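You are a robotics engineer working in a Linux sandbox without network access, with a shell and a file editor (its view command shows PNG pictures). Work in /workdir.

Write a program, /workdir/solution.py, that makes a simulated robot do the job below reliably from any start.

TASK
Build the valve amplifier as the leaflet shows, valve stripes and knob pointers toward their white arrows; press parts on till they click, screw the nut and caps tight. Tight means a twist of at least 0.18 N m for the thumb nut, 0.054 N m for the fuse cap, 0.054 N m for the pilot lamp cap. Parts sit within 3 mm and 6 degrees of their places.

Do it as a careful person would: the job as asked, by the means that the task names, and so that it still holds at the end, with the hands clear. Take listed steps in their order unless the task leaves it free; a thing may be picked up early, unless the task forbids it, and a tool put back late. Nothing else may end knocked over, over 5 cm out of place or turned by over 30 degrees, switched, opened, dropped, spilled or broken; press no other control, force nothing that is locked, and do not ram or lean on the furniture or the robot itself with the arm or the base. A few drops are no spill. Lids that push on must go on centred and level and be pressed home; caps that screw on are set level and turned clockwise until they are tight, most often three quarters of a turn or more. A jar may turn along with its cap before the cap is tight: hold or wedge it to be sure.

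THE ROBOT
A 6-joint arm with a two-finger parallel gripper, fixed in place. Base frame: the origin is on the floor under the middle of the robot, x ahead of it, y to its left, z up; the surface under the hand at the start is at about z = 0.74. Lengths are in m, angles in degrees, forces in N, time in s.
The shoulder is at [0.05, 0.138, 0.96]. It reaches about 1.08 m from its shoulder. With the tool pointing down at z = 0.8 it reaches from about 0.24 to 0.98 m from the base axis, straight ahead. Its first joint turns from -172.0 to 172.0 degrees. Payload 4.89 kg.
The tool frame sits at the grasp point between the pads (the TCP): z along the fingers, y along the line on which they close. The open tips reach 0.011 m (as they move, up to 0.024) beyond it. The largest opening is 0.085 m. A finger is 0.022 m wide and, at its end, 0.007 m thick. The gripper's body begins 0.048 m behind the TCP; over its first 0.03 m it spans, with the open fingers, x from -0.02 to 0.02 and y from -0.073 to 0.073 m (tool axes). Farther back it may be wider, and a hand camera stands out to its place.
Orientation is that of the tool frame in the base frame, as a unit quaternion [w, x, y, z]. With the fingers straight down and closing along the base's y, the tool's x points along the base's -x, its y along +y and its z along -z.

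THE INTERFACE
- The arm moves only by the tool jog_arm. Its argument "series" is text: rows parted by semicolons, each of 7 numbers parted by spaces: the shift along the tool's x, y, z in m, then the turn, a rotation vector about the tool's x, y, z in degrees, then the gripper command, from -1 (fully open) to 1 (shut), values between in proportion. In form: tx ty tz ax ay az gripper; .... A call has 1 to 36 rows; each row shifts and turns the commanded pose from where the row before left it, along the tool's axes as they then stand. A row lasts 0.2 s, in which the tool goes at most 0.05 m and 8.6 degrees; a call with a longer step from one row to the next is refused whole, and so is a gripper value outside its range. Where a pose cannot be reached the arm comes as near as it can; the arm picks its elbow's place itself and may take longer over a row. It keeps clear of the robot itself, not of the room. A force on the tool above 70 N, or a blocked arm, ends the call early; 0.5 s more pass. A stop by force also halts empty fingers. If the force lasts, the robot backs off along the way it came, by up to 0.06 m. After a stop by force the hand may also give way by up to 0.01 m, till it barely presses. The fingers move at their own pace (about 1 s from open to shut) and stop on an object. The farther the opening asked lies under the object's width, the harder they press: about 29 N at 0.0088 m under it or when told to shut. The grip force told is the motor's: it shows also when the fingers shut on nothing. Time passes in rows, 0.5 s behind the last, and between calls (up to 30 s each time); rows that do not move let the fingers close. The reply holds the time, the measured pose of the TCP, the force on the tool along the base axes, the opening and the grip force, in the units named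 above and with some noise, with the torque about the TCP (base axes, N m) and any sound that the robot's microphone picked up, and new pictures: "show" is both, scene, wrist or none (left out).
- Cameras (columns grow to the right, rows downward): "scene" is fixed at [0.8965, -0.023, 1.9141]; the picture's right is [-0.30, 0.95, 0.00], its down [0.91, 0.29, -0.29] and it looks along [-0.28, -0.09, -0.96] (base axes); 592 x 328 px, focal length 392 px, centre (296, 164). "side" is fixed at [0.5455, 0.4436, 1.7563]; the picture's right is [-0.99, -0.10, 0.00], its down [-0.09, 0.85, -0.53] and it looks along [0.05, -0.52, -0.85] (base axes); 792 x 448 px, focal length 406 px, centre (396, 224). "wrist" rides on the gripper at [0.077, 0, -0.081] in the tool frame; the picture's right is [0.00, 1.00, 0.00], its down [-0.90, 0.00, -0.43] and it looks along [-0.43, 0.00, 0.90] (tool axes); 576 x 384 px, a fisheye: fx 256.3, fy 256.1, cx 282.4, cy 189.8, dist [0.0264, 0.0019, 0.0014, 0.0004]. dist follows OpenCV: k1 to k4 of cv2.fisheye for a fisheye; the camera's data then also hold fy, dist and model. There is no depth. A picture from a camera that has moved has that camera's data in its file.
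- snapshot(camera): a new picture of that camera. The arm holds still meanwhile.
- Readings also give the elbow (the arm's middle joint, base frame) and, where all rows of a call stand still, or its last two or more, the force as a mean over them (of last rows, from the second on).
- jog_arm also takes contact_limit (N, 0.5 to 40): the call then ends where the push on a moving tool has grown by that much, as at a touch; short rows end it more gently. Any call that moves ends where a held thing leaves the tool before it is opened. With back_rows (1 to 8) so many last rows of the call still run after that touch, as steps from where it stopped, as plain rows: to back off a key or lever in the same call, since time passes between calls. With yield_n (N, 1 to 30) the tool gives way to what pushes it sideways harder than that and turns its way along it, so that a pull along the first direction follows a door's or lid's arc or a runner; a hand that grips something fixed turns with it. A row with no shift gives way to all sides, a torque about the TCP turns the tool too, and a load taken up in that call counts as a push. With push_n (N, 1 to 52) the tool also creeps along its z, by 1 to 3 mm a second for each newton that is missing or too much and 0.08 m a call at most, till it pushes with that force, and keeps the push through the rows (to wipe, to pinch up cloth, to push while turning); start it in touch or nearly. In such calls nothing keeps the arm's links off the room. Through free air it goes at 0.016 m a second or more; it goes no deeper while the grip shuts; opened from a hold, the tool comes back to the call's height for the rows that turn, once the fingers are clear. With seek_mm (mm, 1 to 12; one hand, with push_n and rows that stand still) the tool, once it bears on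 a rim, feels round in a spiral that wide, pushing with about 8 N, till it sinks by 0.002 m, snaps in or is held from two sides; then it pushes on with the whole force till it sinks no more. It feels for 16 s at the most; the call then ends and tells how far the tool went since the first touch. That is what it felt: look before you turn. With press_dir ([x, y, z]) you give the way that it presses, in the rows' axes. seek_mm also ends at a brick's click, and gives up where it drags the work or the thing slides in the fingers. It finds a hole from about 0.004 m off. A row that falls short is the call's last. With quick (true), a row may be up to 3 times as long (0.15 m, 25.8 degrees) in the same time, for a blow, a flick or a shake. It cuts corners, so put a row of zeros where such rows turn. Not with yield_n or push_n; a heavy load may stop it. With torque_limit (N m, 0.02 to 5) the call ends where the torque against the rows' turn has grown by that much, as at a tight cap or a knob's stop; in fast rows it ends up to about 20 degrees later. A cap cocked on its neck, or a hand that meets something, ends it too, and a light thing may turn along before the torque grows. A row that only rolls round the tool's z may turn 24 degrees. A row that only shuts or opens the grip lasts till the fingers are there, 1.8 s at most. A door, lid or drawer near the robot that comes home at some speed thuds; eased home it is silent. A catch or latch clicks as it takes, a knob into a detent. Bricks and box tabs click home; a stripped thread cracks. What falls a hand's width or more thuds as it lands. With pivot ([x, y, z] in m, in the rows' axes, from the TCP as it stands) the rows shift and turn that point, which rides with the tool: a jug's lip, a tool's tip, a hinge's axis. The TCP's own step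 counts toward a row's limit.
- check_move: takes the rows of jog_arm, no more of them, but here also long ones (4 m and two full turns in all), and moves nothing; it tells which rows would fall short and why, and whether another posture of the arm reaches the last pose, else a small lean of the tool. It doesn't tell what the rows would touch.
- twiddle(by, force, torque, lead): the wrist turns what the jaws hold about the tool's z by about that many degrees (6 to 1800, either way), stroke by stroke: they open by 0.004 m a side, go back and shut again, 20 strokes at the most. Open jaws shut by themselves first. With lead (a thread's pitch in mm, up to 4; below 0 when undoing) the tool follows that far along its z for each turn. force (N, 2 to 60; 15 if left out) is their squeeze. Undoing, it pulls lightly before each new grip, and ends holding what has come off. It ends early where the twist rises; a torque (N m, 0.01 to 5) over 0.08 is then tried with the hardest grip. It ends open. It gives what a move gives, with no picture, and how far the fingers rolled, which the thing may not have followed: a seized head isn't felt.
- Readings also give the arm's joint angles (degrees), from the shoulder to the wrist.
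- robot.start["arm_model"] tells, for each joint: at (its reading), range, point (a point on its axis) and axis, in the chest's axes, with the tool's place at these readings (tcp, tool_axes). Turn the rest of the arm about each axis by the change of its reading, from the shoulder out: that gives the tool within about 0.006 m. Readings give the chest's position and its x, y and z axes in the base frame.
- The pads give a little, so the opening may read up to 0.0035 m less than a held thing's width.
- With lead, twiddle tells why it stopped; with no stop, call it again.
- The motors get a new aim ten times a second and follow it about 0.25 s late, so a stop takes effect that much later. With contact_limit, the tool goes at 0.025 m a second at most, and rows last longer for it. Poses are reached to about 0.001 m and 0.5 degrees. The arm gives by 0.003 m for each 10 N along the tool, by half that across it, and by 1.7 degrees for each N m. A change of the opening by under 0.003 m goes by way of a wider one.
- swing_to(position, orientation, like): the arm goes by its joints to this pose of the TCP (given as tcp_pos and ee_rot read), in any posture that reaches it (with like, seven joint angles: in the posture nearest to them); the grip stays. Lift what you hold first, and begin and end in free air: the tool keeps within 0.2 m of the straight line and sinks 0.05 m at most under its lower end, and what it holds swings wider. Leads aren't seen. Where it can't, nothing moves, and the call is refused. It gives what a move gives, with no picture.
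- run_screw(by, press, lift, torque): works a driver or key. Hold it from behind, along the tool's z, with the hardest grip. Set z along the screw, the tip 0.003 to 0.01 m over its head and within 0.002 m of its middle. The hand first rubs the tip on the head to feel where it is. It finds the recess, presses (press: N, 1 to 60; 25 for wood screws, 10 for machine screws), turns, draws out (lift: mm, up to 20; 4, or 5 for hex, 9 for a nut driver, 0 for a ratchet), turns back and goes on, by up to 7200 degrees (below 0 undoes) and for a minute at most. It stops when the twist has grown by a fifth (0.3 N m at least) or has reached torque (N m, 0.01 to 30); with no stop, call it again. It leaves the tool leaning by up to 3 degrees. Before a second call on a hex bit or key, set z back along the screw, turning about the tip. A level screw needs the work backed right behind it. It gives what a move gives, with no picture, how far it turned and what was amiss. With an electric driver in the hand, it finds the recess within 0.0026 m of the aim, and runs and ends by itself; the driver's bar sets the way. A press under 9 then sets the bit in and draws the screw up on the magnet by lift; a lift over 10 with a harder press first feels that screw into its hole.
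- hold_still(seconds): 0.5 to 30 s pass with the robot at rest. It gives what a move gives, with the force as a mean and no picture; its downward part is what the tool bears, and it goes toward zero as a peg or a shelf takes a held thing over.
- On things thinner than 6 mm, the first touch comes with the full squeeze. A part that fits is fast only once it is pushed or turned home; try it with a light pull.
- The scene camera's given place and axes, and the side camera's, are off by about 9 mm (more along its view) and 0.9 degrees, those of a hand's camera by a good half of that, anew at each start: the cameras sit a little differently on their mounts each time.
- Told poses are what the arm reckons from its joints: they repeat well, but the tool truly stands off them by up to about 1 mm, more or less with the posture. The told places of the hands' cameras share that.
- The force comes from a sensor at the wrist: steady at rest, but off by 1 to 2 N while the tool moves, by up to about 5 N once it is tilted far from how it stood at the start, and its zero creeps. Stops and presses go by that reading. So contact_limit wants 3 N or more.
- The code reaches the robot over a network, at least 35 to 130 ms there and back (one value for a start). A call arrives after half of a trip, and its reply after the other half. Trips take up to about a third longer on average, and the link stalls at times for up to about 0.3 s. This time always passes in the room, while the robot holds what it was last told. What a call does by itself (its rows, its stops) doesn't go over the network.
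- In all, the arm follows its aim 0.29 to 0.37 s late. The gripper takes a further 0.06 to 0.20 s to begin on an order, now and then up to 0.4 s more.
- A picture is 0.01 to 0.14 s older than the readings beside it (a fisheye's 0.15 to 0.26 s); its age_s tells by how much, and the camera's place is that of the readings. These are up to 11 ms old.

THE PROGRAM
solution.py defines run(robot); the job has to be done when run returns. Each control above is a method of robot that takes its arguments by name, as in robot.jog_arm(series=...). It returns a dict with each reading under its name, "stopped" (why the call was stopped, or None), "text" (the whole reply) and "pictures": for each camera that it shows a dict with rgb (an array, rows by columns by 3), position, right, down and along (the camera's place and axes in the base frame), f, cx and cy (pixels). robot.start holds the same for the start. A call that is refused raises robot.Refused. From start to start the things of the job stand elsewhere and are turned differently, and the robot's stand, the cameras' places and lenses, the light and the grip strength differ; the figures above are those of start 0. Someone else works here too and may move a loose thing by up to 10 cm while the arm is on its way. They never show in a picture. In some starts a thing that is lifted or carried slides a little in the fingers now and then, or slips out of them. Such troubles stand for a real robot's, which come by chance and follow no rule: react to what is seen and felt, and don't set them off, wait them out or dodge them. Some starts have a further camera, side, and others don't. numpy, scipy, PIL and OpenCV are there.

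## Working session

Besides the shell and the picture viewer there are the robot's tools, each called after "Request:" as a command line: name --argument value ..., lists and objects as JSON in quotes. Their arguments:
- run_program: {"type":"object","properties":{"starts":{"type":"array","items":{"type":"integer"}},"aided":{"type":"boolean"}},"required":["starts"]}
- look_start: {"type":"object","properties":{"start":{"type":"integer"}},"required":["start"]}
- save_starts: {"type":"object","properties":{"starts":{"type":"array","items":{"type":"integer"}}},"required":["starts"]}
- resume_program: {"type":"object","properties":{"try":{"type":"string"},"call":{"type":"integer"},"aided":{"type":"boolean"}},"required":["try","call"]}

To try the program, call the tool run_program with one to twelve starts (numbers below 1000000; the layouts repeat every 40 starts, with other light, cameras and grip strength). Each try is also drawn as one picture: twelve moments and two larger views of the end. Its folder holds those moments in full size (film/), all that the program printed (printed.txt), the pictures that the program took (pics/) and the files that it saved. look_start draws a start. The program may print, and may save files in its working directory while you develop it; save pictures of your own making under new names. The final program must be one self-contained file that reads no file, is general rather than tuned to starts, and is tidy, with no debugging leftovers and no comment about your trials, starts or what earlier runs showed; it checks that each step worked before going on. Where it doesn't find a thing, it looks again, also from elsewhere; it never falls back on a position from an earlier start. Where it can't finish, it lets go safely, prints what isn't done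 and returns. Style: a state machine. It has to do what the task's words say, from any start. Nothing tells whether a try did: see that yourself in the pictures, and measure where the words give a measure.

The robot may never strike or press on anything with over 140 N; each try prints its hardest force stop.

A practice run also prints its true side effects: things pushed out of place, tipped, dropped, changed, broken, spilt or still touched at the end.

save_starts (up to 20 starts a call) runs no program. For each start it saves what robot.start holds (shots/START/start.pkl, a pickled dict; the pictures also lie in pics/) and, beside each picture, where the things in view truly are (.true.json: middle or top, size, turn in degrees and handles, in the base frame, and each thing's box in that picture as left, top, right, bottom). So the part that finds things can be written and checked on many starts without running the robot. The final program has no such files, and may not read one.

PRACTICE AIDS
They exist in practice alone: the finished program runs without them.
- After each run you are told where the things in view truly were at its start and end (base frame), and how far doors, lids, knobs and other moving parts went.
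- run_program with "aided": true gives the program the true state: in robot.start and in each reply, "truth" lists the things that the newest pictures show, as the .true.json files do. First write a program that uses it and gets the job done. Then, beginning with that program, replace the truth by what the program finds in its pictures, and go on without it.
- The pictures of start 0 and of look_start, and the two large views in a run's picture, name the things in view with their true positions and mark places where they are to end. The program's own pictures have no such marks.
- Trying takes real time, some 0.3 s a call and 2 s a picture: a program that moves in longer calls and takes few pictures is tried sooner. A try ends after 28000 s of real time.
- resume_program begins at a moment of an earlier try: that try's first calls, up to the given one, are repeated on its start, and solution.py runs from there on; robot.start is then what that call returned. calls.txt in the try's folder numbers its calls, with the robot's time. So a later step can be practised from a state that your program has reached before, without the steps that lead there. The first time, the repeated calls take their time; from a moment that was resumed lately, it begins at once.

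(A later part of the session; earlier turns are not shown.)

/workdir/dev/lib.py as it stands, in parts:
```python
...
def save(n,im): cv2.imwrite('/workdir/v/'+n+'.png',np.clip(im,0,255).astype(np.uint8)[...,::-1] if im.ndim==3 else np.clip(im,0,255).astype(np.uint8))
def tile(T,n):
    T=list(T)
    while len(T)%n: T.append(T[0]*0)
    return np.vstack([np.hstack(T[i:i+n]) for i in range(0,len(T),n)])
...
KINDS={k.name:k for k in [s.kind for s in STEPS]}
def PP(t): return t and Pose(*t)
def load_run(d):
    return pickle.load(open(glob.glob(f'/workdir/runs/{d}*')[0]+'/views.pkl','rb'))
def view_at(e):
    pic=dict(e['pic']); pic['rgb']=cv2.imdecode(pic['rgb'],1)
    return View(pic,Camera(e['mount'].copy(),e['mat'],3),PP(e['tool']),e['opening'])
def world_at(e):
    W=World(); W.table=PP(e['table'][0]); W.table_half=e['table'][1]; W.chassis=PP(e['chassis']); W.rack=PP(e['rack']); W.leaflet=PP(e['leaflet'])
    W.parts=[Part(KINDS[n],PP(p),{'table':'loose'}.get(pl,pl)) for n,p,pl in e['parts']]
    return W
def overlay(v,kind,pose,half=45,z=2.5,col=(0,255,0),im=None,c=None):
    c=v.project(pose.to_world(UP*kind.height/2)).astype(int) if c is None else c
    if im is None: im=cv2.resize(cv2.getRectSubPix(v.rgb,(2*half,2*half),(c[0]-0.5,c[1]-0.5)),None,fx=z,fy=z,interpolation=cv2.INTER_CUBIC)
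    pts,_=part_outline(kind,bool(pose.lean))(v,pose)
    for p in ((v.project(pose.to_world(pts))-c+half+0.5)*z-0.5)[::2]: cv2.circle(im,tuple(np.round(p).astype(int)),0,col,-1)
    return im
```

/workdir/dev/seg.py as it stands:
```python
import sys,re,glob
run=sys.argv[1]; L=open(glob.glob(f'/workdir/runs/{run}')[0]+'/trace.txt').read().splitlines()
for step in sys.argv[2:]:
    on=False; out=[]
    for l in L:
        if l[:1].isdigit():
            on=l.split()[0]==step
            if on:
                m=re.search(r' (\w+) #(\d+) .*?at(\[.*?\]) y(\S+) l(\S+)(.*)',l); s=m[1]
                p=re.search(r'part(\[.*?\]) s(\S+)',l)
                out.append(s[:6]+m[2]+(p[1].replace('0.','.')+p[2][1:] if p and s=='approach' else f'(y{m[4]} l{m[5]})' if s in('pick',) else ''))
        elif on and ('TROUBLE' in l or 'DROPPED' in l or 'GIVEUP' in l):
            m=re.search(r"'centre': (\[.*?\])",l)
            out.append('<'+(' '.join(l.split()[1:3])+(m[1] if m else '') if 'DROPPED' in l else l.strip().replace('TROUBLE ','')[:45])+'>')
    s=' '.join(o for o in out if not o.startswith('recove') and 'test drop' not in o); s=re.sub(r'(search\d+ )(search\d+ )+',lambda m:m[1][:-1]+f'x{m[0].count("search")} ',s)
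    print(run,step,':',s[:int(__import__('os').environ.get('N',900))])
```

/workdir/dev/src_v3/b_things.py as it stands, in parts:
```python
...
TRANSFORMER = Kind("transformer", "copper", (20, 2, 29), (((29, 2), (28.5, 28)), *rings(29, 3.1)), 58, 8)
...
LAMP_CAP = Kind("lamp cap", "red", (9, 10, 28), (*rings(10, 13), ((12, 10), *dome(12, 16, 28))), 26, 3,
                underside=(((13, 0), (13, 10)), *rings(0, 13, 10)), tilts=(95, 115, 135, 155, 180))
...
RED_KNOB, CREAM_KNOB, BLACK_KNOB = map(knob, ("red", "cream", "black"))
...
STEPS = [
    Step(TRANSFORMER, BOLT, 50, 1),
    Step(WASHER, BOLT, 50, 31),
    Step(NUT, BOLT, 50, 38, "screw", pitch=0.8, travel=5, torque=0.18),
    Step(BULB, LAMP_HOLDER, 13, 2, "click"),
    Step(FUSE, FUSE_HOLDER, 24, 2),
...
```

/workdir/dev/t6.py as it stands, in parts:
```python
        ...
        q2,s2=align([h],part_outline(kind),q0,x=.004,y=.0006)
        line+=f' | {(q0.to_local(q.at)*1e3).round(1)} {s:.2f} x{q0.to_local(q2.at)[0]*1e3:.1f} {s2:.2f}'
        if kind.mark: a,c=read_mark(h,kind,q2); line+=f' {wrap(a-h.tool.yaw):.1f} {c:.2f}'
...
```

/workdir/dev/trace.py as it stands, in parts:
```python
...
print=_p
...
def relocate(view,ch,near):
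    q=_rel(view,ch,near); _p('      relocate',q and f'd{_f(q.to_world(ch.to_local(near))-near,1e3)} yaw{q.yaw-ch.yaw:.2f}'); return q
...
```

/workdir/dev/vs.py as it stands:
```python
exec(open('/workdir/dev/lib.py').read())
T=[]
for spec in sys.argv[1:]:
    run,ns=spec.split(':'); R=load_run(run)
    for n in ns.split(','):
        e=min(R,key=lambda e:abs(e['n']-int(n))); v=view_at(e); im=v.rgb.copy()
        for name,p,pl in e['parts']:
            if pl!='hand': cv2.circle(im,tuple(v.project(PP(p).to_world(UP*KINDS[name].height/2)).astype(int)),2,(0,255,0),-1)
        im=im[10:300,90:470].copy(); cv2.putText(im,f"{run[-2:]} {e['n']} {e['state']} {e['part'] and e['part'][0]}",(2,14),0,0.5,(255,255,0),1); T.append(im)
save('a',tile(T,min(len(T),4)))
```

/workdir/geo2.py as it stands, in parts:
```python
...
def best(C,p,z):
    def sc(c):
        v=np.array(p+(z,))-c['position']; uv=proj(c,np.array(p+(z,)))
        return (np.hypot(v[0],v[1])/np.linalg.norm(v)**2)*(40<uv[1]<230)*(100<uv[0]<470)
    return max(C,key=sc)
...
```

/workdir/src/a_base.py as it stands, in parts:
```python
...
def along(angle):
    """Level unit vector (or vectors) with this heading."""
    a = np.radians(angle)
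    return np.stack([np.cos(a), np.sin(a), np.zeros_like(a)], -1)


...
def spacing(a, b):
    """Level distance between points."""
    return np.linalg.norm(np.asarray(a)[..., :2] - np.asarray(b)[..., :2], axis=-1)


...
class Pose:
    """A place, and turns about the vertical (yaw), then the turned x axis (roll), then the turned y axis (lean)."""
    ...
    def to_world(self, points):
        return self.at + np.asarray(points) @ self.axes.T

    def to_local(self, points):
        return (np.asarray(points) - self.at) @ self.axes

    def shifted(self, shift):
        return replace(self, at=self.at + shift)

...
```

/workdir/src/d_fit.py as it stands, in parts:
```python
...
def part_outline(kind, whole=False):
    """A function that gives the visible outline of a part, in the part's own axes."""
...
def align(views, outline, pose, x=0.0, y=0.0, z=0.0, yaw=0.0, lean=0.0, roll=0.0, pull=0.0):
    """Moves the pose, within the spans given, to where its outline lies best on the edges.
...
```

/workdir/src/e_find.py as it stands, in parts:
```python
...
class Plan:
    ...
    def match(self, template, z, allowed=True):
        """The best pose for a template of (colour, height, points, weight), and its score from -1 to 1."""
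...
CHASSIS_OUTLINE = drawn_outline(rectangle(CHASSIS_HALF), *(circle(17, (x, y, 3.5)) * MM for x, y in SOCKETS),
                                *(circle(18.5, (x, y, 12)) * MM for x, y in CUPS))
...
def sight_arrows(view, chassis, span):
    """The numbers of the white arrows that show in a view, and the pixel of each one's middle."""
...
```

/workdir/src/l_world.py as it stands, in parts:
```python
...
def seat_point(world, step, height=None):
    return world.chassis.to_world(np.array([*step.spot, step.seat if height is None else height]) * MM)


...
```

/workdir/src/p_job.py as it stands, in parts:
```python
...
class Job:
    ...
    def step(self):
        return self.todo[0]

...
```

Request:
run_program --starts '[11,14,18,19,20,21,22,23]' --aided true

```text
start 11: the program ran to its end; ended at 1144 s after 403 calls; force stops 0; side effects: none; picture: runs/024_start11/film.png
truly, at the start (base frame, m): amplifier chassis middle [0.678, -0.185, 0.793], turned -89.0 degrees; ring transformer middle [0.643, -0.401, 0.755], turned -90.0 degrees; clamping washer middle [0.51, 0.168, 0.773], turned -66.0 degrees; fuse middle [0.536, 0.109, 0.768], turned -66.0 degrees; rectifier valve middle [0.484, 0.227, 0.802], turned -46.0 degrees; power valve middle [0.572, 0.195, 0.794], turned -81.0 degrees; power valve middle [0.547, 0.254, 0.794], turned -36.0 degrees; small valve middle [0.624, 0.078, 0.783], turned -91.0 degrees; small valve middle [0.561, 0.051, 0.783], turned -56.0 degrees; valve shield middle [0.382, -0.587, 0.772], turned 167.0 degrees; valve shield middle [0.831, -0.684, 0.772], turned -92.0 degrees; can capacitor middle [0.54, -0.435, 0.765], turned -76.0 degrees; can capacitor middle [0.721, -0.562, 0.765], turned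 77.0 degrees; red knob middle [0.503, -0.504, 0.75], turned -29.0 degrees; cream knob middle [0.49, -0.052, 0.75], turned -116.0 degrees; cream knob middle [0.848, -0.549, 0.75], turned 85.0 degrees
truly, at the end (base frame, m): amplifier chassis middle [0.677, -0.185, 0.793], turned -88.0 degrees; ring transformer middle [0.732, -0.068, 0.812], turned -179.0 degrees; clamping washer middle [0.732, -0.069, 0.828], turned -58.0 degrees; fuse middle [0.66, -0.055, 0.814], turned -111.0 degrees; rectifier valve middle [0.742, -0.148, 0.84], turned -88.0 degrees; power valve middle [0.746, -0.298, 0.832], turned -89.0 degrees; power valve middle [0.744, -0.223, 0.832], turned -88.0 degrees; small valve middle [0.678, -0.309, 0.821], turned -88.0 degrees; small valve middle [0.676, -0.241, 0.821], turned -89.0 degrees; valve shield middle [0.676, -0.241, 0.829], turned -179.0 degrees; valve shield middle [0.678, -0.309, 0.829], turned -62.0 degrees; can capacitor middle [0.671, -0.117, 0.821], turned 28.0 degrees; can capacitor middle [0.675, -0.177, 0.821], turned 77.0 degrees; red knob middle [0.607, -0.132, 0.81], turned -88.0 degrees; cream knob middle [0.609, -0.192, 0.81], turned -88.0 degrees; cream knob middle [0.611, -0.252, 0.81], turned -89.0 degrees
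left 0 [] 5regrip; 9set_down; 19set_down

start 14: the program ran to its end; ended at 1244 s after 411 calls; force stops 0; side effects: none; picture: runs/024_start14/film.png
truly, at the start (base frame, m): amplifier chassis middle [0.689, -0.078, 0.793], turned -82.0 degrees; ring transformer middle [0.664, -0.331, 0.755], turned -88.0 degrees; clamping washer middle [0.717, 0.284, 0.773], turned -78.0 degrees; fuse middle [0.729, 0.221, 0.768], turned -78.0 degrees; rectifier valve middle [0.704, 0.347, 0.802], turned -58.0 degrees; power valve middle [0.783, 0.298, 0.794], turned -93.0 degrees; power valve middle [0.77, 0.361, 0.794], turned -48.0 degrees; small valve middle [0.809, 0.172, 0.783], turned -103.0 degrees; small valve middle [0.742, 0.159, 0.783], turned -68.0 degrees; valve shield middle [0.59, -0.526, 0.772], turned 82.0 degrees; valve shield middle [0.522, -0.263, 0.772], turned -101.0 degrees; can capacitor middle [0.837, -0.482, 0.765], turned 110.0 degrees; can capacitor middle [0.607, -0.401, 0.765], turned -11.0 degrees; red knob middle [0.716, -0.585, 0.75], turned -94.0 degrees; cream knob middle [0.736, -0.301, 0.75], turned 174.0 degrees; cream knob middle [0.735, -0.42, 0.75], turned -91.0 degrees
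truly, at the end (base frame, m): amplifier chassis middle [0.688, -0.078, 0.793], turned -82.0 degrees; ring transformer middle [0.728, 0.044, 0.812], turned -178.0 degrees; clamping washer middle [0.728, 0.044, 0.828], turned -134.0 degrees; fuse middle [0.655, 0.049, 0.814], turned -109.0 degrees; rectifier valve middle [0.748, -0.034, 0.84], turned -83.0 degrees; power valve middle [0.759, -0.108, 0.832], turned -81.0 degrees; power valve middle [0.77, -0.182, 0.832], turned -81.0 degrees; small valve middle [0.704, -0.201, 0.821], turned -82.0 degrees; small valve middle [0.694, -0.134, 0.821], turned -81.0 degrees; valve shield middle [0.704, -0.201, 0.829], turned 97.0 degrees; valve shield middle [0.694, -0.134, 0.829], turned -72.0 degrees; can capacitor middle [0.684, -0.071, 0.821], turned 95.0 degrees; can capacitor middle [0.674, -0.011, 0.821], turned 124.0 degrees; red knob middle [0.612, -0.034, 0.81], turned -81.0 degrees; cream knob middle [0.621, -0.093, 0.81], turned -80.0 degrees; cream knob middle [0.63, -0.152, 0.81], turned -81.0 degrees
left 0 [] 2make_room; 2set_down*2; 7set_down

start 18: the program ran to its end; ended at 986 s after 276 calls; force stops 0; side effects: none; picture: runs/024_start18/film.png
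truly, at the start (base frame, m): amplifier chassis middle [0.557, -0.129, 0.793], turned 164.0 degrees; ring transformer middle [0.869, -0.465, 0.755], turned 43.0 degrees; clamping washer middle [0.684, 0.206, 0.773], turned -90.0 degrees; fuse middle [0.684, 0.142, 0.768], turned -90.0 degrees; rectifier valve middle [0.684, 0.27, 0.802], turned -70.0 degrees; power valve middle [0.752, 0.206, 0.794], turned -105.0 degrees; power valve middle [0.752, 0.27, 0.794], turned -60.0 degrees; small valve middle [0.752, 0.078, 0.783], turned -115.0 degrees; small valve middle [0.684, 0.078, 0.783], turned -80.0 degrees; valve shield middle [0.78, -0.545, 0.772], turned -14.0 degrees; valve shield middle [0.564, -0.459, 0.772], turned -178.0 degrees; can capacitor middle [0.52, -0.546, 0.765], turned 144.0 degrees; can capacitor middle [0.726, -0.474, 0.765], turned 130.0 degrees; red knob middle [0.634, -0.302, 0.75], turned 118.0 degrees; cream knob middle [0.653, -0.418, 0.75], turned -81.0 degrees; cream knob middle [0.78, -0.25, 0.75], turned -104.0 degrees
truly, at the end (base frame, m): amplifier chassis middle [0.557, -0.129, 0.793], turned 164.0 degrees; ring transformer middle [0.652, -0.215, 0.812], turned -16.0 degrees; clamping washer middle [0.652, -0.215, 0.828], turned -103.0 degrees; rectifier valve middle [0.684, 0.27, 0.802], turned -70.0 degrees; power valve middle [0.752, 0.206, 0.794], turned -105.0 degrees; power valve middle [0.752, 0.27, 0.794], turned -60.0 degrees; small valve middle [0.752, 0.078, 0.783], turned -115.0 degrees; small valve middle [0.684, 0.078, 0.783], turned -80.0 degrees; valve shield middle [0.78, -0.545, 0.772], turned -14.0 degrees; valve shield middle [0.564, -0.459, 0.772], turned -178.0 degrees; can capacitor middle [0.52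, -0.546, 0.765], turned 144.0 degrees; can capacitor middle [0.726, -0.474, 0.765], turned 130.0 degrees; red knob middle [0.629, -0.078, 0.81], turned 163.0 degrees; cream knob middle [0.571, -0.062, 0.81], turned 165.0 degrees; cream knob middle [0.501, -0.305, 0.75], turned -97.0 degrees; black knob middle [0.629, -0.476, 0.75], turned -174.0 degrees
left 11 [] 0set_down; 6set_down

start 19: the program ran to its end; ended at 1242 s after 442 calls; force stops 0; side effects: none; picture: runs/024_start19/film.png
truly, at the start (base frame, m): amplifier chassis middle [0.533, -0.057, 0.793], turned 29.0 degrees; ring transformer middle [0.663, -0.279, 0.755], turned -80.0 degrees; clamping washer middle [0.581, 0.28, 0.773], turned -88.0 degrees; fuse middle [0.583, 0.216, 0.768], turned -88.0 degrees; rectifier valve middle [0.579, 0.344, 0.802], turned -68.0 degrees; power valve middle [0.649, 0.282, 0.794], turned -103.0 degrees; power valve middle [0.647, 0.346, 0.794], turned -58.0 degrees; small valve middle [0.653, 0.154, 0.783], turned -113.0 degrees; small valve middle [0.585, 0.152, 0.783], turned -78.0 degrees; valve shield middle [0.669, -0.414, 0.772], turned 3.0 degrees; valve shield middle [0.512, -0.479, 0.772], turned -126.0 degrees; can capacitor middle [0.595, -0.344, 0.765], turned 177.0 degrees; can capacitor middle [0.56, -0.56, 0.765], turned 174.0 degrees; red knob middle [0.823, -0.332, 0.75], turned -100.0 degrees; cream knob middle [0.769, -0.195, 0.75], turned -24.0 degrees; cream knob middle [0.532, -0.252, 0.75], turned 84.0 degrees
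truly, at the end (base frame, m): amplifier chassis middle [0.533, -0.056, 0.793], turned 29.0 degrees; ring transformer middle [0.405, -0.06, 0.812], turned -80.0 degrees; clamping washer middle [0.405, -0.06, 0.828], turned -121.0 degrees; fuse middle [0.426, -0.131, 0.814], turned -88.0 degrees; rectifier valve middle [0.471, -0.015, 0.84], turned 28.0 degrees; power valve middle [0.537, 0.021, 0.832], turned 28.0 degrees; power valve middle [0.603, 0.056, 0.832], turned 28.0 degrees; small valve middle [0.643, 0.001, 0.821], turned 29.0 degrees; small valve middle [0.583, -0.031, 0.821], turned 28.0 degrees; valve shield middle [0.643, 0.001, 0.829], turned 3.0 degrees; valve shield middle [0.583, -0.031, 0.829], turned -126.0 degrees; can capacitor middle [0.475, -0.092, 0.821], turned 177.0 degrees; can capacitor middle [0.527, -0.062, 0.821], turned 144.0 degrees; red knob middle [0.517, -0.142, 0.81], turned 28.0 degrees; cream knob middle [0.623, -0.085, 0.81], turned 29.0 degrees; cream knob middle [0.57, -0.114, 0.81], turned 28.0 degrees
left 0 [] 7withdraw*3; 12set_down

start 20: the program ran to its end; ended at 1051 s after 315 calls; force stops 0; side effects: none; picture: runs/024_start20/film.png
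truly, at the start (base frame, m): amplifier chassis middle [0.725, -0.009, 0.793], turned -178.0 degrees; ring transformer middle [0.635, -0.174, 0.755], turned -179.0 degrees; clamping washer middle [0.704, 0.292, 0.773], turned -89.0 degrees; fuse middle [0.705, 0.228, 0.768], turned -89.0 degrees; rectifier valve middle [0.702, 0.356, 0.802], turned -69.0 degrees; power valve middle [0.772, 0.293, 0.794], turned -104.0 degrees; power valve middle [0.77, 0.357, 0.794], turned -59.0 degrees; small valve middle [0.775, 0.165, 0.783], turned -114.0 degrees; small valve middle [0.707, 0.164, 0.783], turned -79.0 degrees; valve shield middle [0.472, -0.371, 0.772], turned -36.0 degrees; valve shield middle [0.67, -0.264, 0.772], turned -78.0 degrees; can capacitor middle [0.828, -0.382, 0.765], turned 157.0 degrees; can capacitor middle [0.739, -0.57, 0.765], turned -140.0 degrees; red knob middle [0.761, -0.295, 0.75], turned 169.0 degrees; cream knob middle [0.635, -0.355, 0.75], turned -36.0 degrees; cream knob middle [0.868, -0.522, 0.75], turned -92.0 degrees
truly, at the end (base frame, m): amplifier chassis middle [0.725, -0.01, 0.793], turned -178.0 degrees; ring transformer middle [0.843, -0.064, 0.812], turned 153.0 degrees; clamping washer middle [0.842, -0.064, 0.828], turned -54.0 degrees; fuse middle [0.854, 0.01, 0.814], turned -104.0 degrees; rectifier valve middle [0.702, 0.356, 0.802], turned -69.0 degrees; power valve middle [0.772, 0.293, 0.794], turned -104.0 degrees; power valve middle [0.77, 0.357, 0.794], turned -59.0 degrees; small valve middle [0.775, 0.165, 0.783], turned -114.0 degrees; small valve middle [0.707, 0.164, 0.783], turned -79.0 degrees; valve shield middle [0.472, -0.371, 0.772], turned -36.0 degrees; valve shield middle [0.67,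 -0.264, 0.772], turned -78.0 degrees; can capacitor middle [0.828, -0.382, 0.765], turned 157.0 degrees; can capacitor middle [0.739, -0.57, 0.765], turned -140.0 degrees; red knob middle [0.778, 0.06, 0.81], turned -179.0 degrees; cream knob middle [0.718, 0.058, 0.81], turned -177.0 degrees; cream knob middle [0.591, 0.175, 0.75], turned -75.0 degrees
left 11 [] 0pick:the part has slipped out of the fingers; 0search; 2aim:the part has slipped out of the fingers; 2search; 9set_down*3; 9aim:the part has slipped out of the fingers; 9search

start 21: the program ran to its end; ended at 1154 s after 390 calls; force stops 0; side effects: none; picture: runs/024_start21/film.png
truly, at the start (base frame, m): amplifier chassis middle [0.631, -0.122, 0.793], turned -92.0 degrees; ring transformer middle [0.602, -0.459, 0.755], turned -102.0 degrees; clamping washer middle [0.629, 0.247, 0.773], turned -92.0 degrees; fuse middle [0.626, 0.183, 0.768], turned -92.0 degrees; rectifier valve middle [0.631, 0.311, 0.802], turned -72.0 degrees; power valve middle [0.697, 0.245, 0.794], turned -107.0 degrees; power valve middle [0.699, 0.309, 0.794], turned -62.0 degrees; small valve middle [0.692, 0.117, 0.783], turned -117.0 degrees; small valve middle [0.624, 0.119, 0.783], turned -82.0 degrees; valve shield middle [0.687, -0.38, 0.772], turned -89.0 degrees; valve shield middle [0.592, -0.563, 0.772], turned 159.0 degrees; can capacitor middle [0.466, -0.301, 0.765], turned 40.0 degrees; can capacitor middle [0.683, -0.584, 0.765], turned 44.0 degrees; red knob middle [0.808, -0.527, 0.75], turned -20.0 degrees; cream knob middle [0.527, -0.356, 0.75], turned -62.0 degrees; cream knob middle [0.377, -0.593, 0.75], turned -39.0 degrees
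truly, at the end (base frame, m): amplifier chassis middle [0.63, -0.122, 0.793], turned -92.0 degrees; ring transformer middle [0.69, -0.009, 0.812], turned 167.0 degrees; clamping washer middle [0.69, -0.009, 0.828], turned -65.0 degrees; rectifier valve middle [0.696, -0.089, 0.84], turned -92.0 degrees; power valve middle [0.694, -0.164, 0.832], turned -92.0 degrees; power valve middle [0.692, -0.239, 0.832], turned -91.0 degrees; small valve middle [0.624, -0.246, 0.821], turned -91.0 degrees; small valve middle [0.626, -0.178, 0.821], turned -91.0 degrees; valve shield middle [0.626, -0.178, 0.829], turned -90.0 degrees; valve shield middle [0.624, -0.246, 0.829], turned -171.0 degrees; can capacitor middle [0.627, -0.054, 0.821], turned 160.0 degrees; can capacitor middle [0.628, -0.114, 0.821], turned 44.0 degrees; red knob middle [0.563, -0.065, 0.81], turned -92.0 degrees; cream knob middle [0.561, -0.125, 0.81], turned -92.0 degrees; cream knob middle [0.56, -0.185, 0.81], turned -91.0 degrees; black knob middle [0.558, -0.245, 0.81], turned -90.0 degrees
left 0 [] 7set_down

start 22: the program ran to its end; ended at 1159 s after 419 calls; force stops 0; side effects: none; picture: runs/024_start22/film.png
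truly, at the start (base frame, m): amplifier chassis middle [0.532, -0.101, 0.793], turned -13.0 degrees; ring transformer middle [0.545, -0.46, 0.755], turned 158.0 degrees; clamping washer middle [0.459, 0.237, 0.773], turned -77.0 degrees; fuse middle [0.474, 0.175, 0.768], turned -77.0 degrees; rectifier valve middle [0.445, 0.3, 0.802], turned -57.0 degrees; power valve middle [0.526, 0.253, 0.794], turned -92.0 degrees; power valve middle [0.511, 0.315, 0.794], turned -47.0 degrees; small valve middle [0.554, 0.128, 0.783], turned -102.0 degrees; small valve middle [0.488, 0.113, 0.783], turned -67.0 degrees; valve shield middle [0.627, -0.618, 0.772], turned -82.0 degrees; valve shield middle [0.775, -0.528, 0.772], turned 18.0 degrees; can capacitor middle [0.525, -0.619, 0.765], turned 163.0 degrees; can capacitor middle [0.322, -0.374, 0.765], turned -113.0 degrees; red knob middle [0.658, -0.518, 0.75], turned 68.0 degrees; cream knob middle [0.464, -0.567, 0.75], turned 75.0 degrees; cream knob middle [0.548, -0.299, 0.75], turned -158.0 degrees
truly, at the end (base frame, m): amplifier chassis middle [0.532, -0.101, 0.793], turned -13.0 degrees; ring transformer middle [0.433, -0.018, 0.812], turned -109.0 degrees; clamping washer middle [0.433, -0.018, 0.828], turned -72.0 degrees; rectifier valve middle [0.512, -0.028, 0.84], turned -12.0 degrees; power valve middle [0.585, -0.045, 0.832], turned -13.0 degrees; power valve middle [0.659, -0.062, 0.832], turned -14.0 degrees; small valve middle [0.652, -0.13, 0.821], turned -13.0 degrees; small valve middle [0.586, -0.115, 0.821], turned -13.0 degrees; valve shield middle [0.586, -0.115, 0.829], turned -52.0 degrees; valve shield middle [0.652, -0.13, 0.829], turned 17.0 degrees; can capacitor middle [0.523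, -0.101, 0.821], turned 144.0 degrees; can capacitor middle [0.465, -0.089, 0.821], turned -113.0 degrees; red knob middle [0.463, -0.154, 0.81], turned -14.0 degrees; cream knob middle [0.58, -0.181, 0.81], turned -12.0 degrees; cream knob middle [0.521, -0.168, 0.81], turned -13.0 degrees; black knob middle [0.638, -0.195, 0.81], turned -14.0 degrees
left 0 [] 0aim:the part has slipped out of the fingers; 0search; 12set_down; 18set_down

start 23: the program ran to its end; ended at 1235 s after 429 calls; force stops 0; side effects: none; picture: runs/024_start23/film.png
truly, at the start (base frame, m): amplifier chassis middle [0.641, -0.067, 0.793], turned 4.0 degrees; ring transformer middle [0.465, -0.361, 0.755], turned 128.0 degrees; clamping washer middle [0.507, 0.277, 0.773], turned -98.0 degrees; fuse middle [0.498, 0.213, 0.768], turned -98.0 degrees; rectifier valve middle [0.516, 0.34, 0.802], turned -78.0 degrees; power valve middle [0.574, 0.267, 0.794], turned -113.0 degrees; power valve middle [0.583, 0.331, 0.794], turned -68.0 degrees; small valve middle [0.557, 0.141, 0.783], turned -123.0 degrees; small valve middle [0.489, 0.15, 0.783], turned -88.0 degrees; valve shield middle [0.724, -0.39, 0.772], turned 99.0 degrees; valve shield middle [0.896, -0.517, 0.772], turned 14.0 degrees; can capacitor middle [0.5, -0.52, 0.765], turned -18.0 degrees; can capacitor middle [0.576, -0.483, 0.765], turned 109.0 degrees; red knob middle [0.639, -0.286, 0.75], turned -74.0 degrees; cream knob middle [0.649, -0.414, 0.75], turned 59.0 degrees; cream knob middle [0.852, -0.344, 0.75], turned 6.0 degrees
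truly, at the end (base frame, m): amplifier chassis middle [0.641, -0.067, 0.793], turned 4.0 degrees; ring transformer middle [0.523, -0.017, 0.812], turned 128.0 degrees; clamping washer middle [0.522, -0.017, 0.828], turned -130.0 degrees; rectifier valve middle [0.602, -0.003, 0.84], turned 3.0 degrees; power valve middle [0.677, 0.001, 0.832], turned 4.0 degrees; power valve middle [0.752, 0.006, 0.832], turned 4.0 degrees; small valve middle [0.765, -0.061, 0.821], turned 4.0 degrees; small valve middle [0.697, -0.065, 0.821], turned 3.0 degrees; valve shield middle [0.765, -0.061, 0.829], turned 99.0 degrees; valve shield middle [0.697, -0.065, 0.829], turned -31.0 degrees; can capacitor middle [0.573, -0.075, 0.821], turned 12.0 degrees; can capacitor middle [0.633, -0.07, 0.821], turned 94.0 degrees; red knob middle [0.591, -0.138, 0.81], turned 4.0 degrees; cream knob middle [0.65, -0.135, 0.81], turned 3.0 degrees; cream knob middle [0.71, -0.131, 0.81], turned 3.0 degrees; black knob middle [0.77, -0.127, 0.81], turned 6.0 degrees
left 0 [] 5set_down; 9pick:the fingers did not close on the cream knob; 10make_room; 10set_down
```

```bash
cd /workdir; N=1200 python3 dev/seg.py 024_start18 9; N=1200 python3 dev/seg.py 024_start20 9; grep -A9 "^9 cream knob approach" runs/024_start18/trace.txt | head -24 | cut -c1-170; echo; sed -n '/^7 red knob aim/,/^8 /p' runs/024_start19/trace.txt | cut -c1-150 | head -60
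```

```text
024_start18 9 : approa213[.781 -.250 .740].55 pick215(y-29 l-0) aim221 aim225 aim229 aim233 aim237 aim241 aim245 aim249 aim253 aim257 aim261 aim265 aim269 finish269
024_start20 9 : approa205[.866 -.520 .740].55 pick207(y-188 l22) set_do211 approa216[.670 -.395 .740].53 pick218(y-183 l0) aim224 <the part has slipped out of the fingers> search227 approa229[.623 -.171 .754].51 pick231(y-80 l-0) set_do235 approa240[.581 -.192 .754].61 pick242(y-125 l50) set_do246 approa252[.560 -.215 .740].56 pick254(y-36 l0) aim260 aim264 aim268 aim272 aim276 aim280 aim284 aim288 aim292 aim296 aim300 aim304 finish304
9 cream knob approach #213 t763 r600 at[0.572 -0.062 0.866] y-29 l-0 w30.7 part[0.781 -0.250 0.740] s0.55
      mark 14.6 c0.72
9 cream knob pick #215 t768 r604 at[0.781 -0.249 0.842] y-29 l-0 w39.7 part[0.781 -0.249 0.740] s0.59
      settle n3 e[0.0 0.1 0.1] -0.0 -0.1
      down 71.9 went[0.7 0.2 -71.9]
9 cream knob aim #221 t781 r609 at[0.781 -0.249 0.799] y-19 l-0 w22.1 h-26.8 held[-0.7 -0.0 -30.3]
      measure_held d[-1.1 0.5 0.0] yaw0.0 lean0.0,0.0 s0.54
      measure_held d[-0.1 0.0 -1.0] yaw0.0 lean5.4,0.0 s0.57
      mark 5.1 c0.84
      relocate None

7 red knob aim #154 t634 r543 at[0.824 -0.333 0.799] y77 l0 w22.1 h-26.4 held[0.3 -0.0 -29.9]
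      measure_held d[0.1 0.8 0.0] yaw0.0 lean0.0,0.0 s0.53
      measure_held d[2.6 0.0 -2.6] yaw0.0 lean-1.9,0.0 s0.60
      mark -73.4 c0.54
      relocate d[-1.5 -0.6 0.0] yaw-0.01
7 red knob aim #157 t644 r551 at[0.519 -0.142 0.856] y-156 l0 w21.6 h29.8 held[0.4 0.8 -29.9]
      measure_held d[-0.5 0.2 -0.0] yaw0.0 lean0.0,0.0 s0.49
      measure_held d[1.5 0.0 -2.9] yaw0.0 lean5.2,0.0 s0.60
      mark -71.7 c0.46
      relocate d[-0.1 -0.1 0.0] yaw-0.05
7 red knob insert #159 t647 r553 at[0.518 -0.142 0.856] y-168 l0 w21.6 h26.9 held[1.4 1.0 -32.8]
      settle n3 e[0.5 -0.2 -0.0] 0.0 -0.3
      down 11.0 went[-0.1 0.0 -10.4]
      measure_held d[2.3 -0.3 0.0] yaw0.0 lean0.0,0.0 s0.56
      mark -68.8 c0.32
      measure_held d[-0.0 -0.2 0.0] yaw0.0 lean0.0,0.0 s0.56
      mark -68.9 c0.32
      #167 jog F[-0.7 0.1 0.5] w21.6 h9.3 row 4: touch 
      down 10.6 went[-0.3 -0.4 -1.3]
      #168 jog F[0.0 0.6 0.3] w21.6 h9.1 row 4: touch 
      down 9.3 went[-0.1 0.0 -0.2]
      #169 jog seek F[0.0 1.1 1.4] w21.6 h-0.5 row 3: it sank and bears again, or is held from two sides touch=[-0.0014, -0.0002, -0.0091]
      down -0.5 went[0.0 0.0 0.3]
7 red knob press #170 t664 r568 at[0.521 -0.142 0.828] y-173 l-5 w21.6 h-0.2 held[3.7 0.6 -33.0]
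7 red knob withdraw #172 t670 r574 at[0.521 -0.142 0.829] y-173 l-5 w21.6 h0.5 held[3.7 0.6 -33.0]
7 red knob aim #173 t673 r576 at[0.521 -0.142 0.853] y-173 l-5 w21.6 h24.0 held[3.7 0.6 -33.0]
      measure_held d[0.2 -0.1 0.0] yaw0.0 lean0.0,0.0 s0.50
      measure_held d[-2.4 0.0 2.8] yaw0.0 lean-1.0,0.0 s0.61
      mark -71.6 c0.39
      relocate d[-0.2 0.3 0.0] yaw0.01
7 red knob insert #175 t676 r579 at[0.524 -0.142 0.859] y-172 l-5 w21.6 h32.9 held[1.9 0.5 -29.9]
      settle n1 e[0.2 0.2 -0.2] -0.2 -0.2
      down 10.9 went[-0.3 0.1 -9.1]
      measure_held d[-0.2 0.4 -0.0] yaw0.0 lean0.0,0.0 s0.65
      mark -70.3 c0.28
      #180 jog F[-0.2 0.1 1.6] w21.6 h2.5 row 7: touch 
      down 10.2 went[-0.2 -0.3 -7.7]
7 red knob press #180 t684 r587 at[0.520 -0.142 0.828] y-171 l-4 w21.6 h2.5 held[1.6 0.9 -29.9]
7 red knob withdraw #182 t690 r593 at[0.520 -0.142 0.828] y-171 l-4 w21.6 h2.6 held[1.6 0.9 -29.9]
7 red knob aim #183 t693 r596 at[0.521 -0.142 0.849] y-171 l-4 w21.6 h23.6 held[1.6 0.9 -29.9]
      measure_held d[0.4 -0.1 -0.0] yaw0.0 lean0.0,0.0 s0.63
      measure_held d[0.5 0.0 -0.5] yaw0.0 lean0.0,0.0 s0.63
      mark -69.5 c0.46
      relocate d[-0.1 -0.1 0.0] yaw-0.01
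7 red knob insert #185 t695 r598 at[0.521 -0.141 0.856] y-171 l-4 w21.6 h29.8 held[2.0 0.8 -29.9]
      settle n3 e[0.6 0.0 -0.5] 0.1 -0.4
      down 10.6 went[-0.5 -0.4 -9.0]
      measure_held d[-0.0 -0.2 -0.0] yaw0.0 lean0.0,0.0 s0.64
      mark -70.0 c0.30
      #191 jog F[-0.4 -0.6 0.8] w21.6 h2.3 row 7: touch 
      down 11.5 went[-1.1 -0.1 -9.2]
7 red knob press #191 t704 r607 at[0.520 -0.142 0.828] y-172 l-5 w21.6 h2.3 held[2.0 0.6 -29.9]
7 red knob withdraw #193 t710 r613 at[0.521 -0.142 0.828] y-172 l-5 w21.6 h2.4 held[2.0 0.6 -29.9]
7 red knob aim #194 t713 r616 at[0.520 -0.142 0.851] y-172 l-5 w21.6 h24.9 held[2.0 0.6 -29.9]
      measure_held d[-0.3 -0.2 0.0] yaw0.0 lean0.0,0.0 s0.62
      measure_held d[-0.2 0.0 0.1] yaw0.0 lean0.3,0.0 s0.63
      mark -70.2 c0.46
      relocate d[0.2 0.0 0.0] yaw0.01
7 red knob insert #196 t716 r619 at[0.520 -0.142 0.856] y-172 l-5 w21.6 h29.8 held[1.7 0.4 -29.9]
      settle n3 e[-0.4 -0.3 0.0] -0.0 -0.0
```

```bash
cd /workdir; cat > /tmp/c.py <<'EOF'
exec(open('/workdir/dev/lib.py').read())
import re
for d in sorted(glob.glob('runs/02[134]_*')):
    L=open(d+'/trace.txt').read().splitlines(); R=None; done=set()
    for i,l in enumerate(L):
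        m=re.match(r'(\d+) (.*?) aim #(\d+)',l)
        if not m or m[1] in done: continue
        H=[x for x in L[i+1:i+3] if 'measure_held' in x]
        if len(H)<2: continue
        s=[float(x.split(' s')[-1]) for x in H]
        if s[1]-s[0]>0.095:
            done.add(m[1]); R=R or load_run(d[5:]); e=next(e for e in R if e['n']>int(m[3])); v=view_at(e); k=KINDS[e['part'][0]]; h=PP(e['held']); t=v.tool
            p0=Pose(t.to_world(h.at),*t.angles+h.angles); p,s2=align([v],part_outline(k),p0,x=0.012,z=0.012,y=0.001,pull=0.03)
            print(d[5:].replace('_start',':'),m[2][:11],s,H[1].split('held ')[1].replace('yaw0.0 ','').split(' s')[0],'| nolean',f'{s2:.2f}',np.round(p0.to_local(p.at)*1e3,1))
EOF
python3 /tmp/c.py;  python3 dev/vs.py 024_start18:223,225,227 024_start20:262
```

```text
021:10 lamp cap [0.57, 0.68] d[3.4 -0.0 -3.6] lean1.5 | nolean 0.67 [ 2.9  0.1 -3.5]
021:11 transformer [0.53, 0.64] d[1.1 -0.0 -1.3] lean0.9 | nolean 0.63 [ 1.9 -0.2 -1.5]
021:12 transformer [0.51, 0.71] d[1.2 -0.0 -1.5] lean0.7 | nolean 0.70 [ 1.3  0.6 -1.7]
021:12 red knob [0.45, 0.56] d[-0.2 -0.0 -0.4] lean4.4 | nolean 0.45 [ 2.6 -0.5 -0.6]
021:13 transformer [0.53, 0.65] d[1.2 0.0 -1.5] lean0.7 | nolean 0.64 [ 0.2  0.3 -1.5]
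023:0 capacitor [0.62, 0.73] d[-0.6 -0.0 -0.7] lean2.0 | nolean 0.63 [ 2.6  0.6 -0.2]
023:0 rectifier v [0.24, 0.34] d[-16.5 0.0 1.8] lean8.9 | nolean 0.28 [ 0.4 -1.2  1.2]
023:10 transformer [0.62, 0.73] d[1.1 -0.0 -1.4] lean0.7 | nolean 0.73 [ 1.7  0.2 -1.6]
023:10 lamp cap [0.55, 0.66] d[3.4 -0.0 -3.1] lean0.2 | nolean 0.66 [ 4.9  0.4 -2.8]
023:10 cream knob [0.4, 0.5] d[-0.3 -0.0 -0.7] lean4.7 | nolean 0.44 [ 2.4  0.1 -3.2]
023:11 transformer [0.5, 0.66] d[1.2 -0.0 -1.6] lean1.2 | nolean 0.65 [ 2.6 -0.2 -1.8]
023:11 washer [0.61, 0.72] d[0.5 0.0 -0.4] lean-3.8 | nolean 0.70 [-1.6 -0.2  2.4]
023:14 transformer [0.55, 0.68] d[1.1 -0.0 -1.0] lean0.8 | nolean 0.67 [ 2.6  0.4 -1.2]
023:16 transformer [0.6, 0.7] d[0.5 0.0 -0.8] lean0.5 | nolean 0.69 [ 0.8  0.1 -0.9]
023:16 cream knob [0.44, 0.56] d[-0.7 0.0 -0.0] lean4.9 | nolean 0.44 [ 0.5  0.7 -0.2]
024:11 washer [0.4, 0.69] d[-0.3 0.0 2.1] lean-3.5,0.0 | nolean 0.72 [-2.5 -0.2  5.6]
024:14 transformer [0.57, 0.69] d[1.0 0.0 -0.9] lean1.0,0.0 | nolean 0.67 [ 2.5  0.1 -1.1]
024:18 red knob [0.46, 0.57] d[-1.0 0.0 0.4] lean4.8,0.0 | nolean 0.48 [ 0.6 -0.4  0.7]
024:19 red knob [0.49, 0.6] d[1.5 0.0 -2.9] lean5.2,0.0 | nolean 0.57 [ 1.7  0.1 -2.8]
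024:19 black knob [0.45, 0.58] d[0.2 -0.0 -1.5] lean3.9,0.0 | nolean 0.47 [ 0.4 -0.  -1.3]
024:19 capacitor [0.32, 0.69] d[0.9 -0.0 -11.6] lean-0.2,0.0 | nolean 0.69 [  0.4   0.6 -11.9]
024:19 power valve [0.42, 0.57] d[2.5 -0.0 0.0] lean-2.1,0.0 | nolean 0.49 [ 2.1  0.3 -2.3]
024:20 washer [0.42, 0.71] d[-0.9 -0.0 2.4] lean-1.8,0.0 | nolean 0.73 [-2.  -0.6  4.2]
024:21 transformer [0.56, 0.71] d[1.2 -0.0 -1.7] lean0.7,0.0 | nolean 0.70 [ 1.4 -0.1 -1.8]
024:22 washer [0.57, 0.82] d[-2.2 -0.0 3.3] lean-1.0,0.0 | nolean 0.82 [-1.8 -0.6  4.1]
024:22 capacitor [0.62, 0.74] d[1.9 -0.0 -2.2] lean-0.4,0.0 | nolean 0.76 [ 0.2  0.4 -2.6]
024:23 lamp cap [0.52, 0.62] d[2.5 -0.0 -2.5] lean0.4,0.0 | nolean 0.62 [ 4.7 -0.2 -3. ]
024:23 black knob [0.47, 0.6] d[0.3 -0.0 -1.5] lean4.3,0.0 | nolean 0.50 [ 1.1 -0.2 -1.3]
024:23 capacitor [0.51, 0.74] d[0.4 -0.0 -3.3] lean1.9,0.0 | nolean 0.68 [ 1.4  0.1 -2.9]
024:23 rectifier v [0.47, 0.58] d[-2.5 -0.0 2.3] lean0.2,0.0 | nolean 0.60 [-2.2  0.1  2.8]
```

View /workdir/v/a.png

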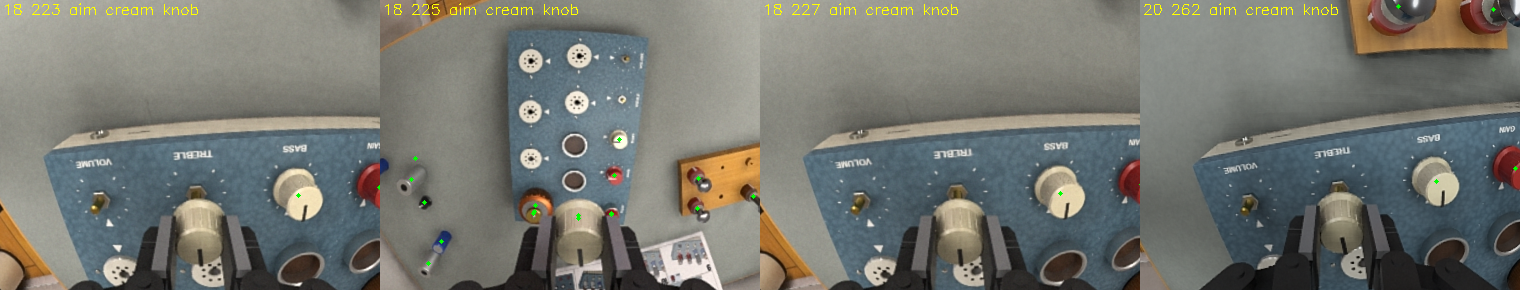

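```bash
cd /workdir; cat > /tmp/c.py <<'EOF'
exec(open('/workdir/dev/lib.py').read())
T=[];D=[];neg=[];cnt=Counter()
for d in sorted(glob.glob('runs/02[34]_*')):
    R=load_run(d[5:]); seen=set()
    for e in R:
        if e['state']!='aim' or e['step'] in seen or e['part'][2]!='hand': continue
        seen.add(e['step']); v=view_at(e); W=world_at(e); near=seat_point(W,STEPS[e['step']])
        n=len(sight_arrows(v,W.chassis,0.004)); cnt[n]+=1
        p,s=align([v],CHASSIS_OUTLINE,W.chassis,x=0.004,y=0.004,yaw=0.4); q=relocate(v,W.chassis,near); l=W.chassis.to_local(near)
        if q: D.append((s,spacing(p.to_world(l),q.to_world(l))*1e3,spacing(near,q.to_world(l))*1e3,n))
        else: print(d,e['step'],n,s,(p.to_world(l)-near)*1e3)
        if e['step']%3==0: neg.append(align([v],CHASSIS_OUTLINE,W.chassis.shifted(along(37.*len(neg))*0.02),x=0.004,y=0.004,yaw=0.4)[1])
        if e['step'] in(5,7,8,10) and d[-2:] in('10','23') :
            k=KINDS[e['part'][0]]; h=PP(e['held']); t=v.tool; p0=Pose(t.to_world(h.at),*t.angles+h.angles); p,s=align([v],part_outline(k),p0,x=0.002,y=0.001,pull=0.03)
            T.append(overlay(v,k,p,half=40,z=4.5))
D=np.array(D); print(sorted(cnt.items())); print(np.percentile(D,[0,5,50,95,100],axis=0).round(2)); print(np.percentile(neg,[50,90,100]).round(2))
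save('a',tile(T,4))
EOF
python3 /tmp/c.py
```

```text
runs/023_start17 19 1 0.3715925573182017 [0.58883003 0.44315142 0.        ]
runs/024_start18 9 1 0.55908309141698 [0.49525864 0.14456575 0.        ]
runs/024_start20 9 1 0.5986967844232455 [0.05044726 3.29449726 0.        ]
[(1, 3), (2, 4), (3, 43), (4, 38), (5, 37), (6, 37), (7, 39), (8, 29), (9, 51)]
[[0.34 0.02 0.01 2.  ]
 [0.39 0.06 0.06 3.  ]
 [0.72 0.2  0.24 6.  ]
 [0.82 1.1  0.59 9.  ]
 [0.85 2.62 1.6  9.  ]]
[0.18 0.3  0.43]
```

View /workdir/v/a.png

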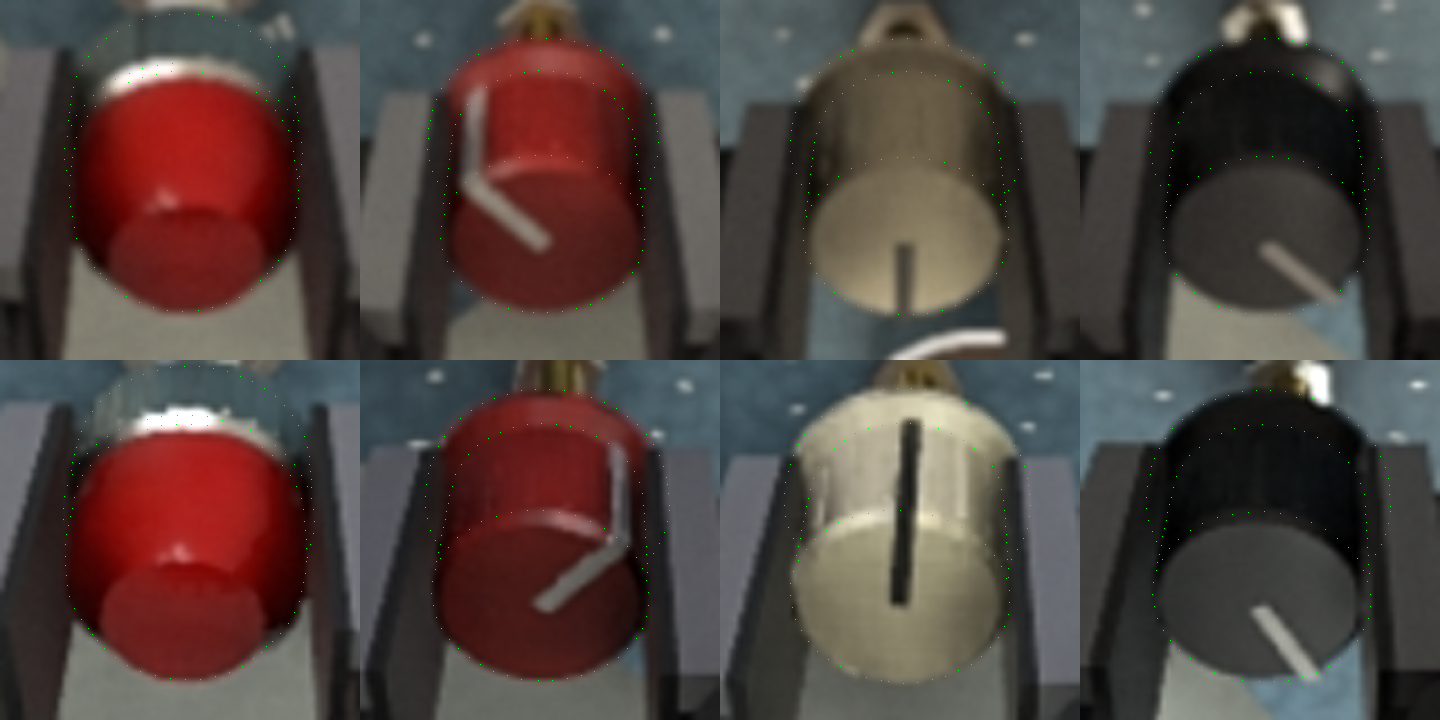

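```bash
cd /workdir; cat > dev/tune.py <<'EOF'
exec(open('/workdir/dev/lib.py').read())
def data(names):
    D=[]
    for d in sorted(glob.glob('runs/02[34]_*')):
        R=load_run(d[5:]); seen=set()
        for i,e in enumerate(R):
            if not e['part'] or e['part'][0] not in names or (e['step'],e['state']) in seen: continue
            if e['state']=='aim' and e['part'][2]=='hand':
                h=PP(e['held']); v=view_at(e); t=v.tool; D.append(('hand',v,Pose(t.to_world(h.at),*t.angles+h.angles))); seen.add((e['step'],e['state']))
            elif e['state']=='approach' and R[i+1]['state']=='aim' and abs(e['tool'][2])<5:
                D.append(('table',view_at(e),Pose(PP(R[i+1]['part'][1]).at))); seen.add((e['step'],e['state']))
    return D
def total(D,kind):
    S=[align([v],part_outline(kind),p,x=0.002,y=0.001)[1] for w,v,p in D]; S=np.array(S); h=np.array([w=='hand' for w,_,_ in D])
    return S.mean(),S[h].mean(),S[~h].mean(),S.min()
def tune(D,make,x,step):
    x=np.array(x,float); best=total(D,make(*x)); print('start',x,np.round(best,3),flush=True)
    for s in (1,1,0.5):
        for i in range(len(x)):
            for sg in (1,-1):
                moved=False
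                while True:
                    y=x.copy(); y[i]+=sg*s*step[i]; t=total(D,make(*y))
                    if t[0]>best[0]+0.001: x,best,moved=y,t,True
                    else: break
                if moved: break
    print('end',x.round(2),np.round(best,3))
w=sys.argv[1]
if w=='knob':
    D=data(('red knob','cream knob','black knob'))[::3]; print(len(D),np.round(total(D,RED_KNOB),3))
    tune(D,lambda rs,zs,rb,zb,zt,rt,zz:replace(RED_KNOB,outline=(((rs,0.5),(rs,zs)),((rb,zb),(rb,zt),(rt,zz)),((rt,zz),))),[13.5,3,10.7,3,19,10,20],[.3,.7,.3,.7,.5,.3,.5])
if w=='cap':
    D=data(('lamp cap',)); print(len(D),np.round(total(D,LAMP_CAP),3))
    tune(D,lambda r0,z0,r1,z1,r2,z2,r3,z3:replace(LAMP_CAP,outline=(((r0,z0),),((r1,z0),(r1,z1),(r2,z2),(r3,z3)),((r3,z3),))),[13,10,12,16,10.5,22,7,27],[.3,.7,.3,1,.3,1,.3,.5])
    D=data(('transformer',)); print(len(D),np.round(total(D,TRANSFORMER),3))
    tune(D,lambda r0,z0,r1,z1,r2,z2:replace(TRANSFORMER,outline=(((r0,z0),(r1,z1)),((r2,z2),))),[29,2,28.5,28,3.1,29],[.3,1,.3,1,.2,.7])
EOF
(python3 dev/tune.py knob > /tmp/k.txt 2>&1 &); python3 dev/tune.py cap; sleep 20; cat /tmp/k.txt
```

```text
30 [0.572 0.556 0.588 0.491]
start [13.  10.  12.  16.  10.5 22.   7.  27. ] [0.497 0.448 0.547 0.352]
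end [13.75 12.1  11.55 16.   11.1  22.    7.3  27.  ] [0.61  0.608 0.611 0.484]
32 [0.605 0.587 0.622 0.495]
start [29.   2.  28.5 28.   3.1 29. ] [0.605 0.587 0.622 0.495]
end [28.7  4.  28.2 28.   3.3 29.7] [0.683 0.698 0.668 0.624]
39 [0.572 0.509 0.631 0.274]
start [13.5  3.  10.7  3.  19.  10.  20. ] [0.569 0.529 0.607 0.318]
end [13.5  3.  11.   3.7 19.   9.7 20. ] [0.579 0.555 0.603 0.328]
```

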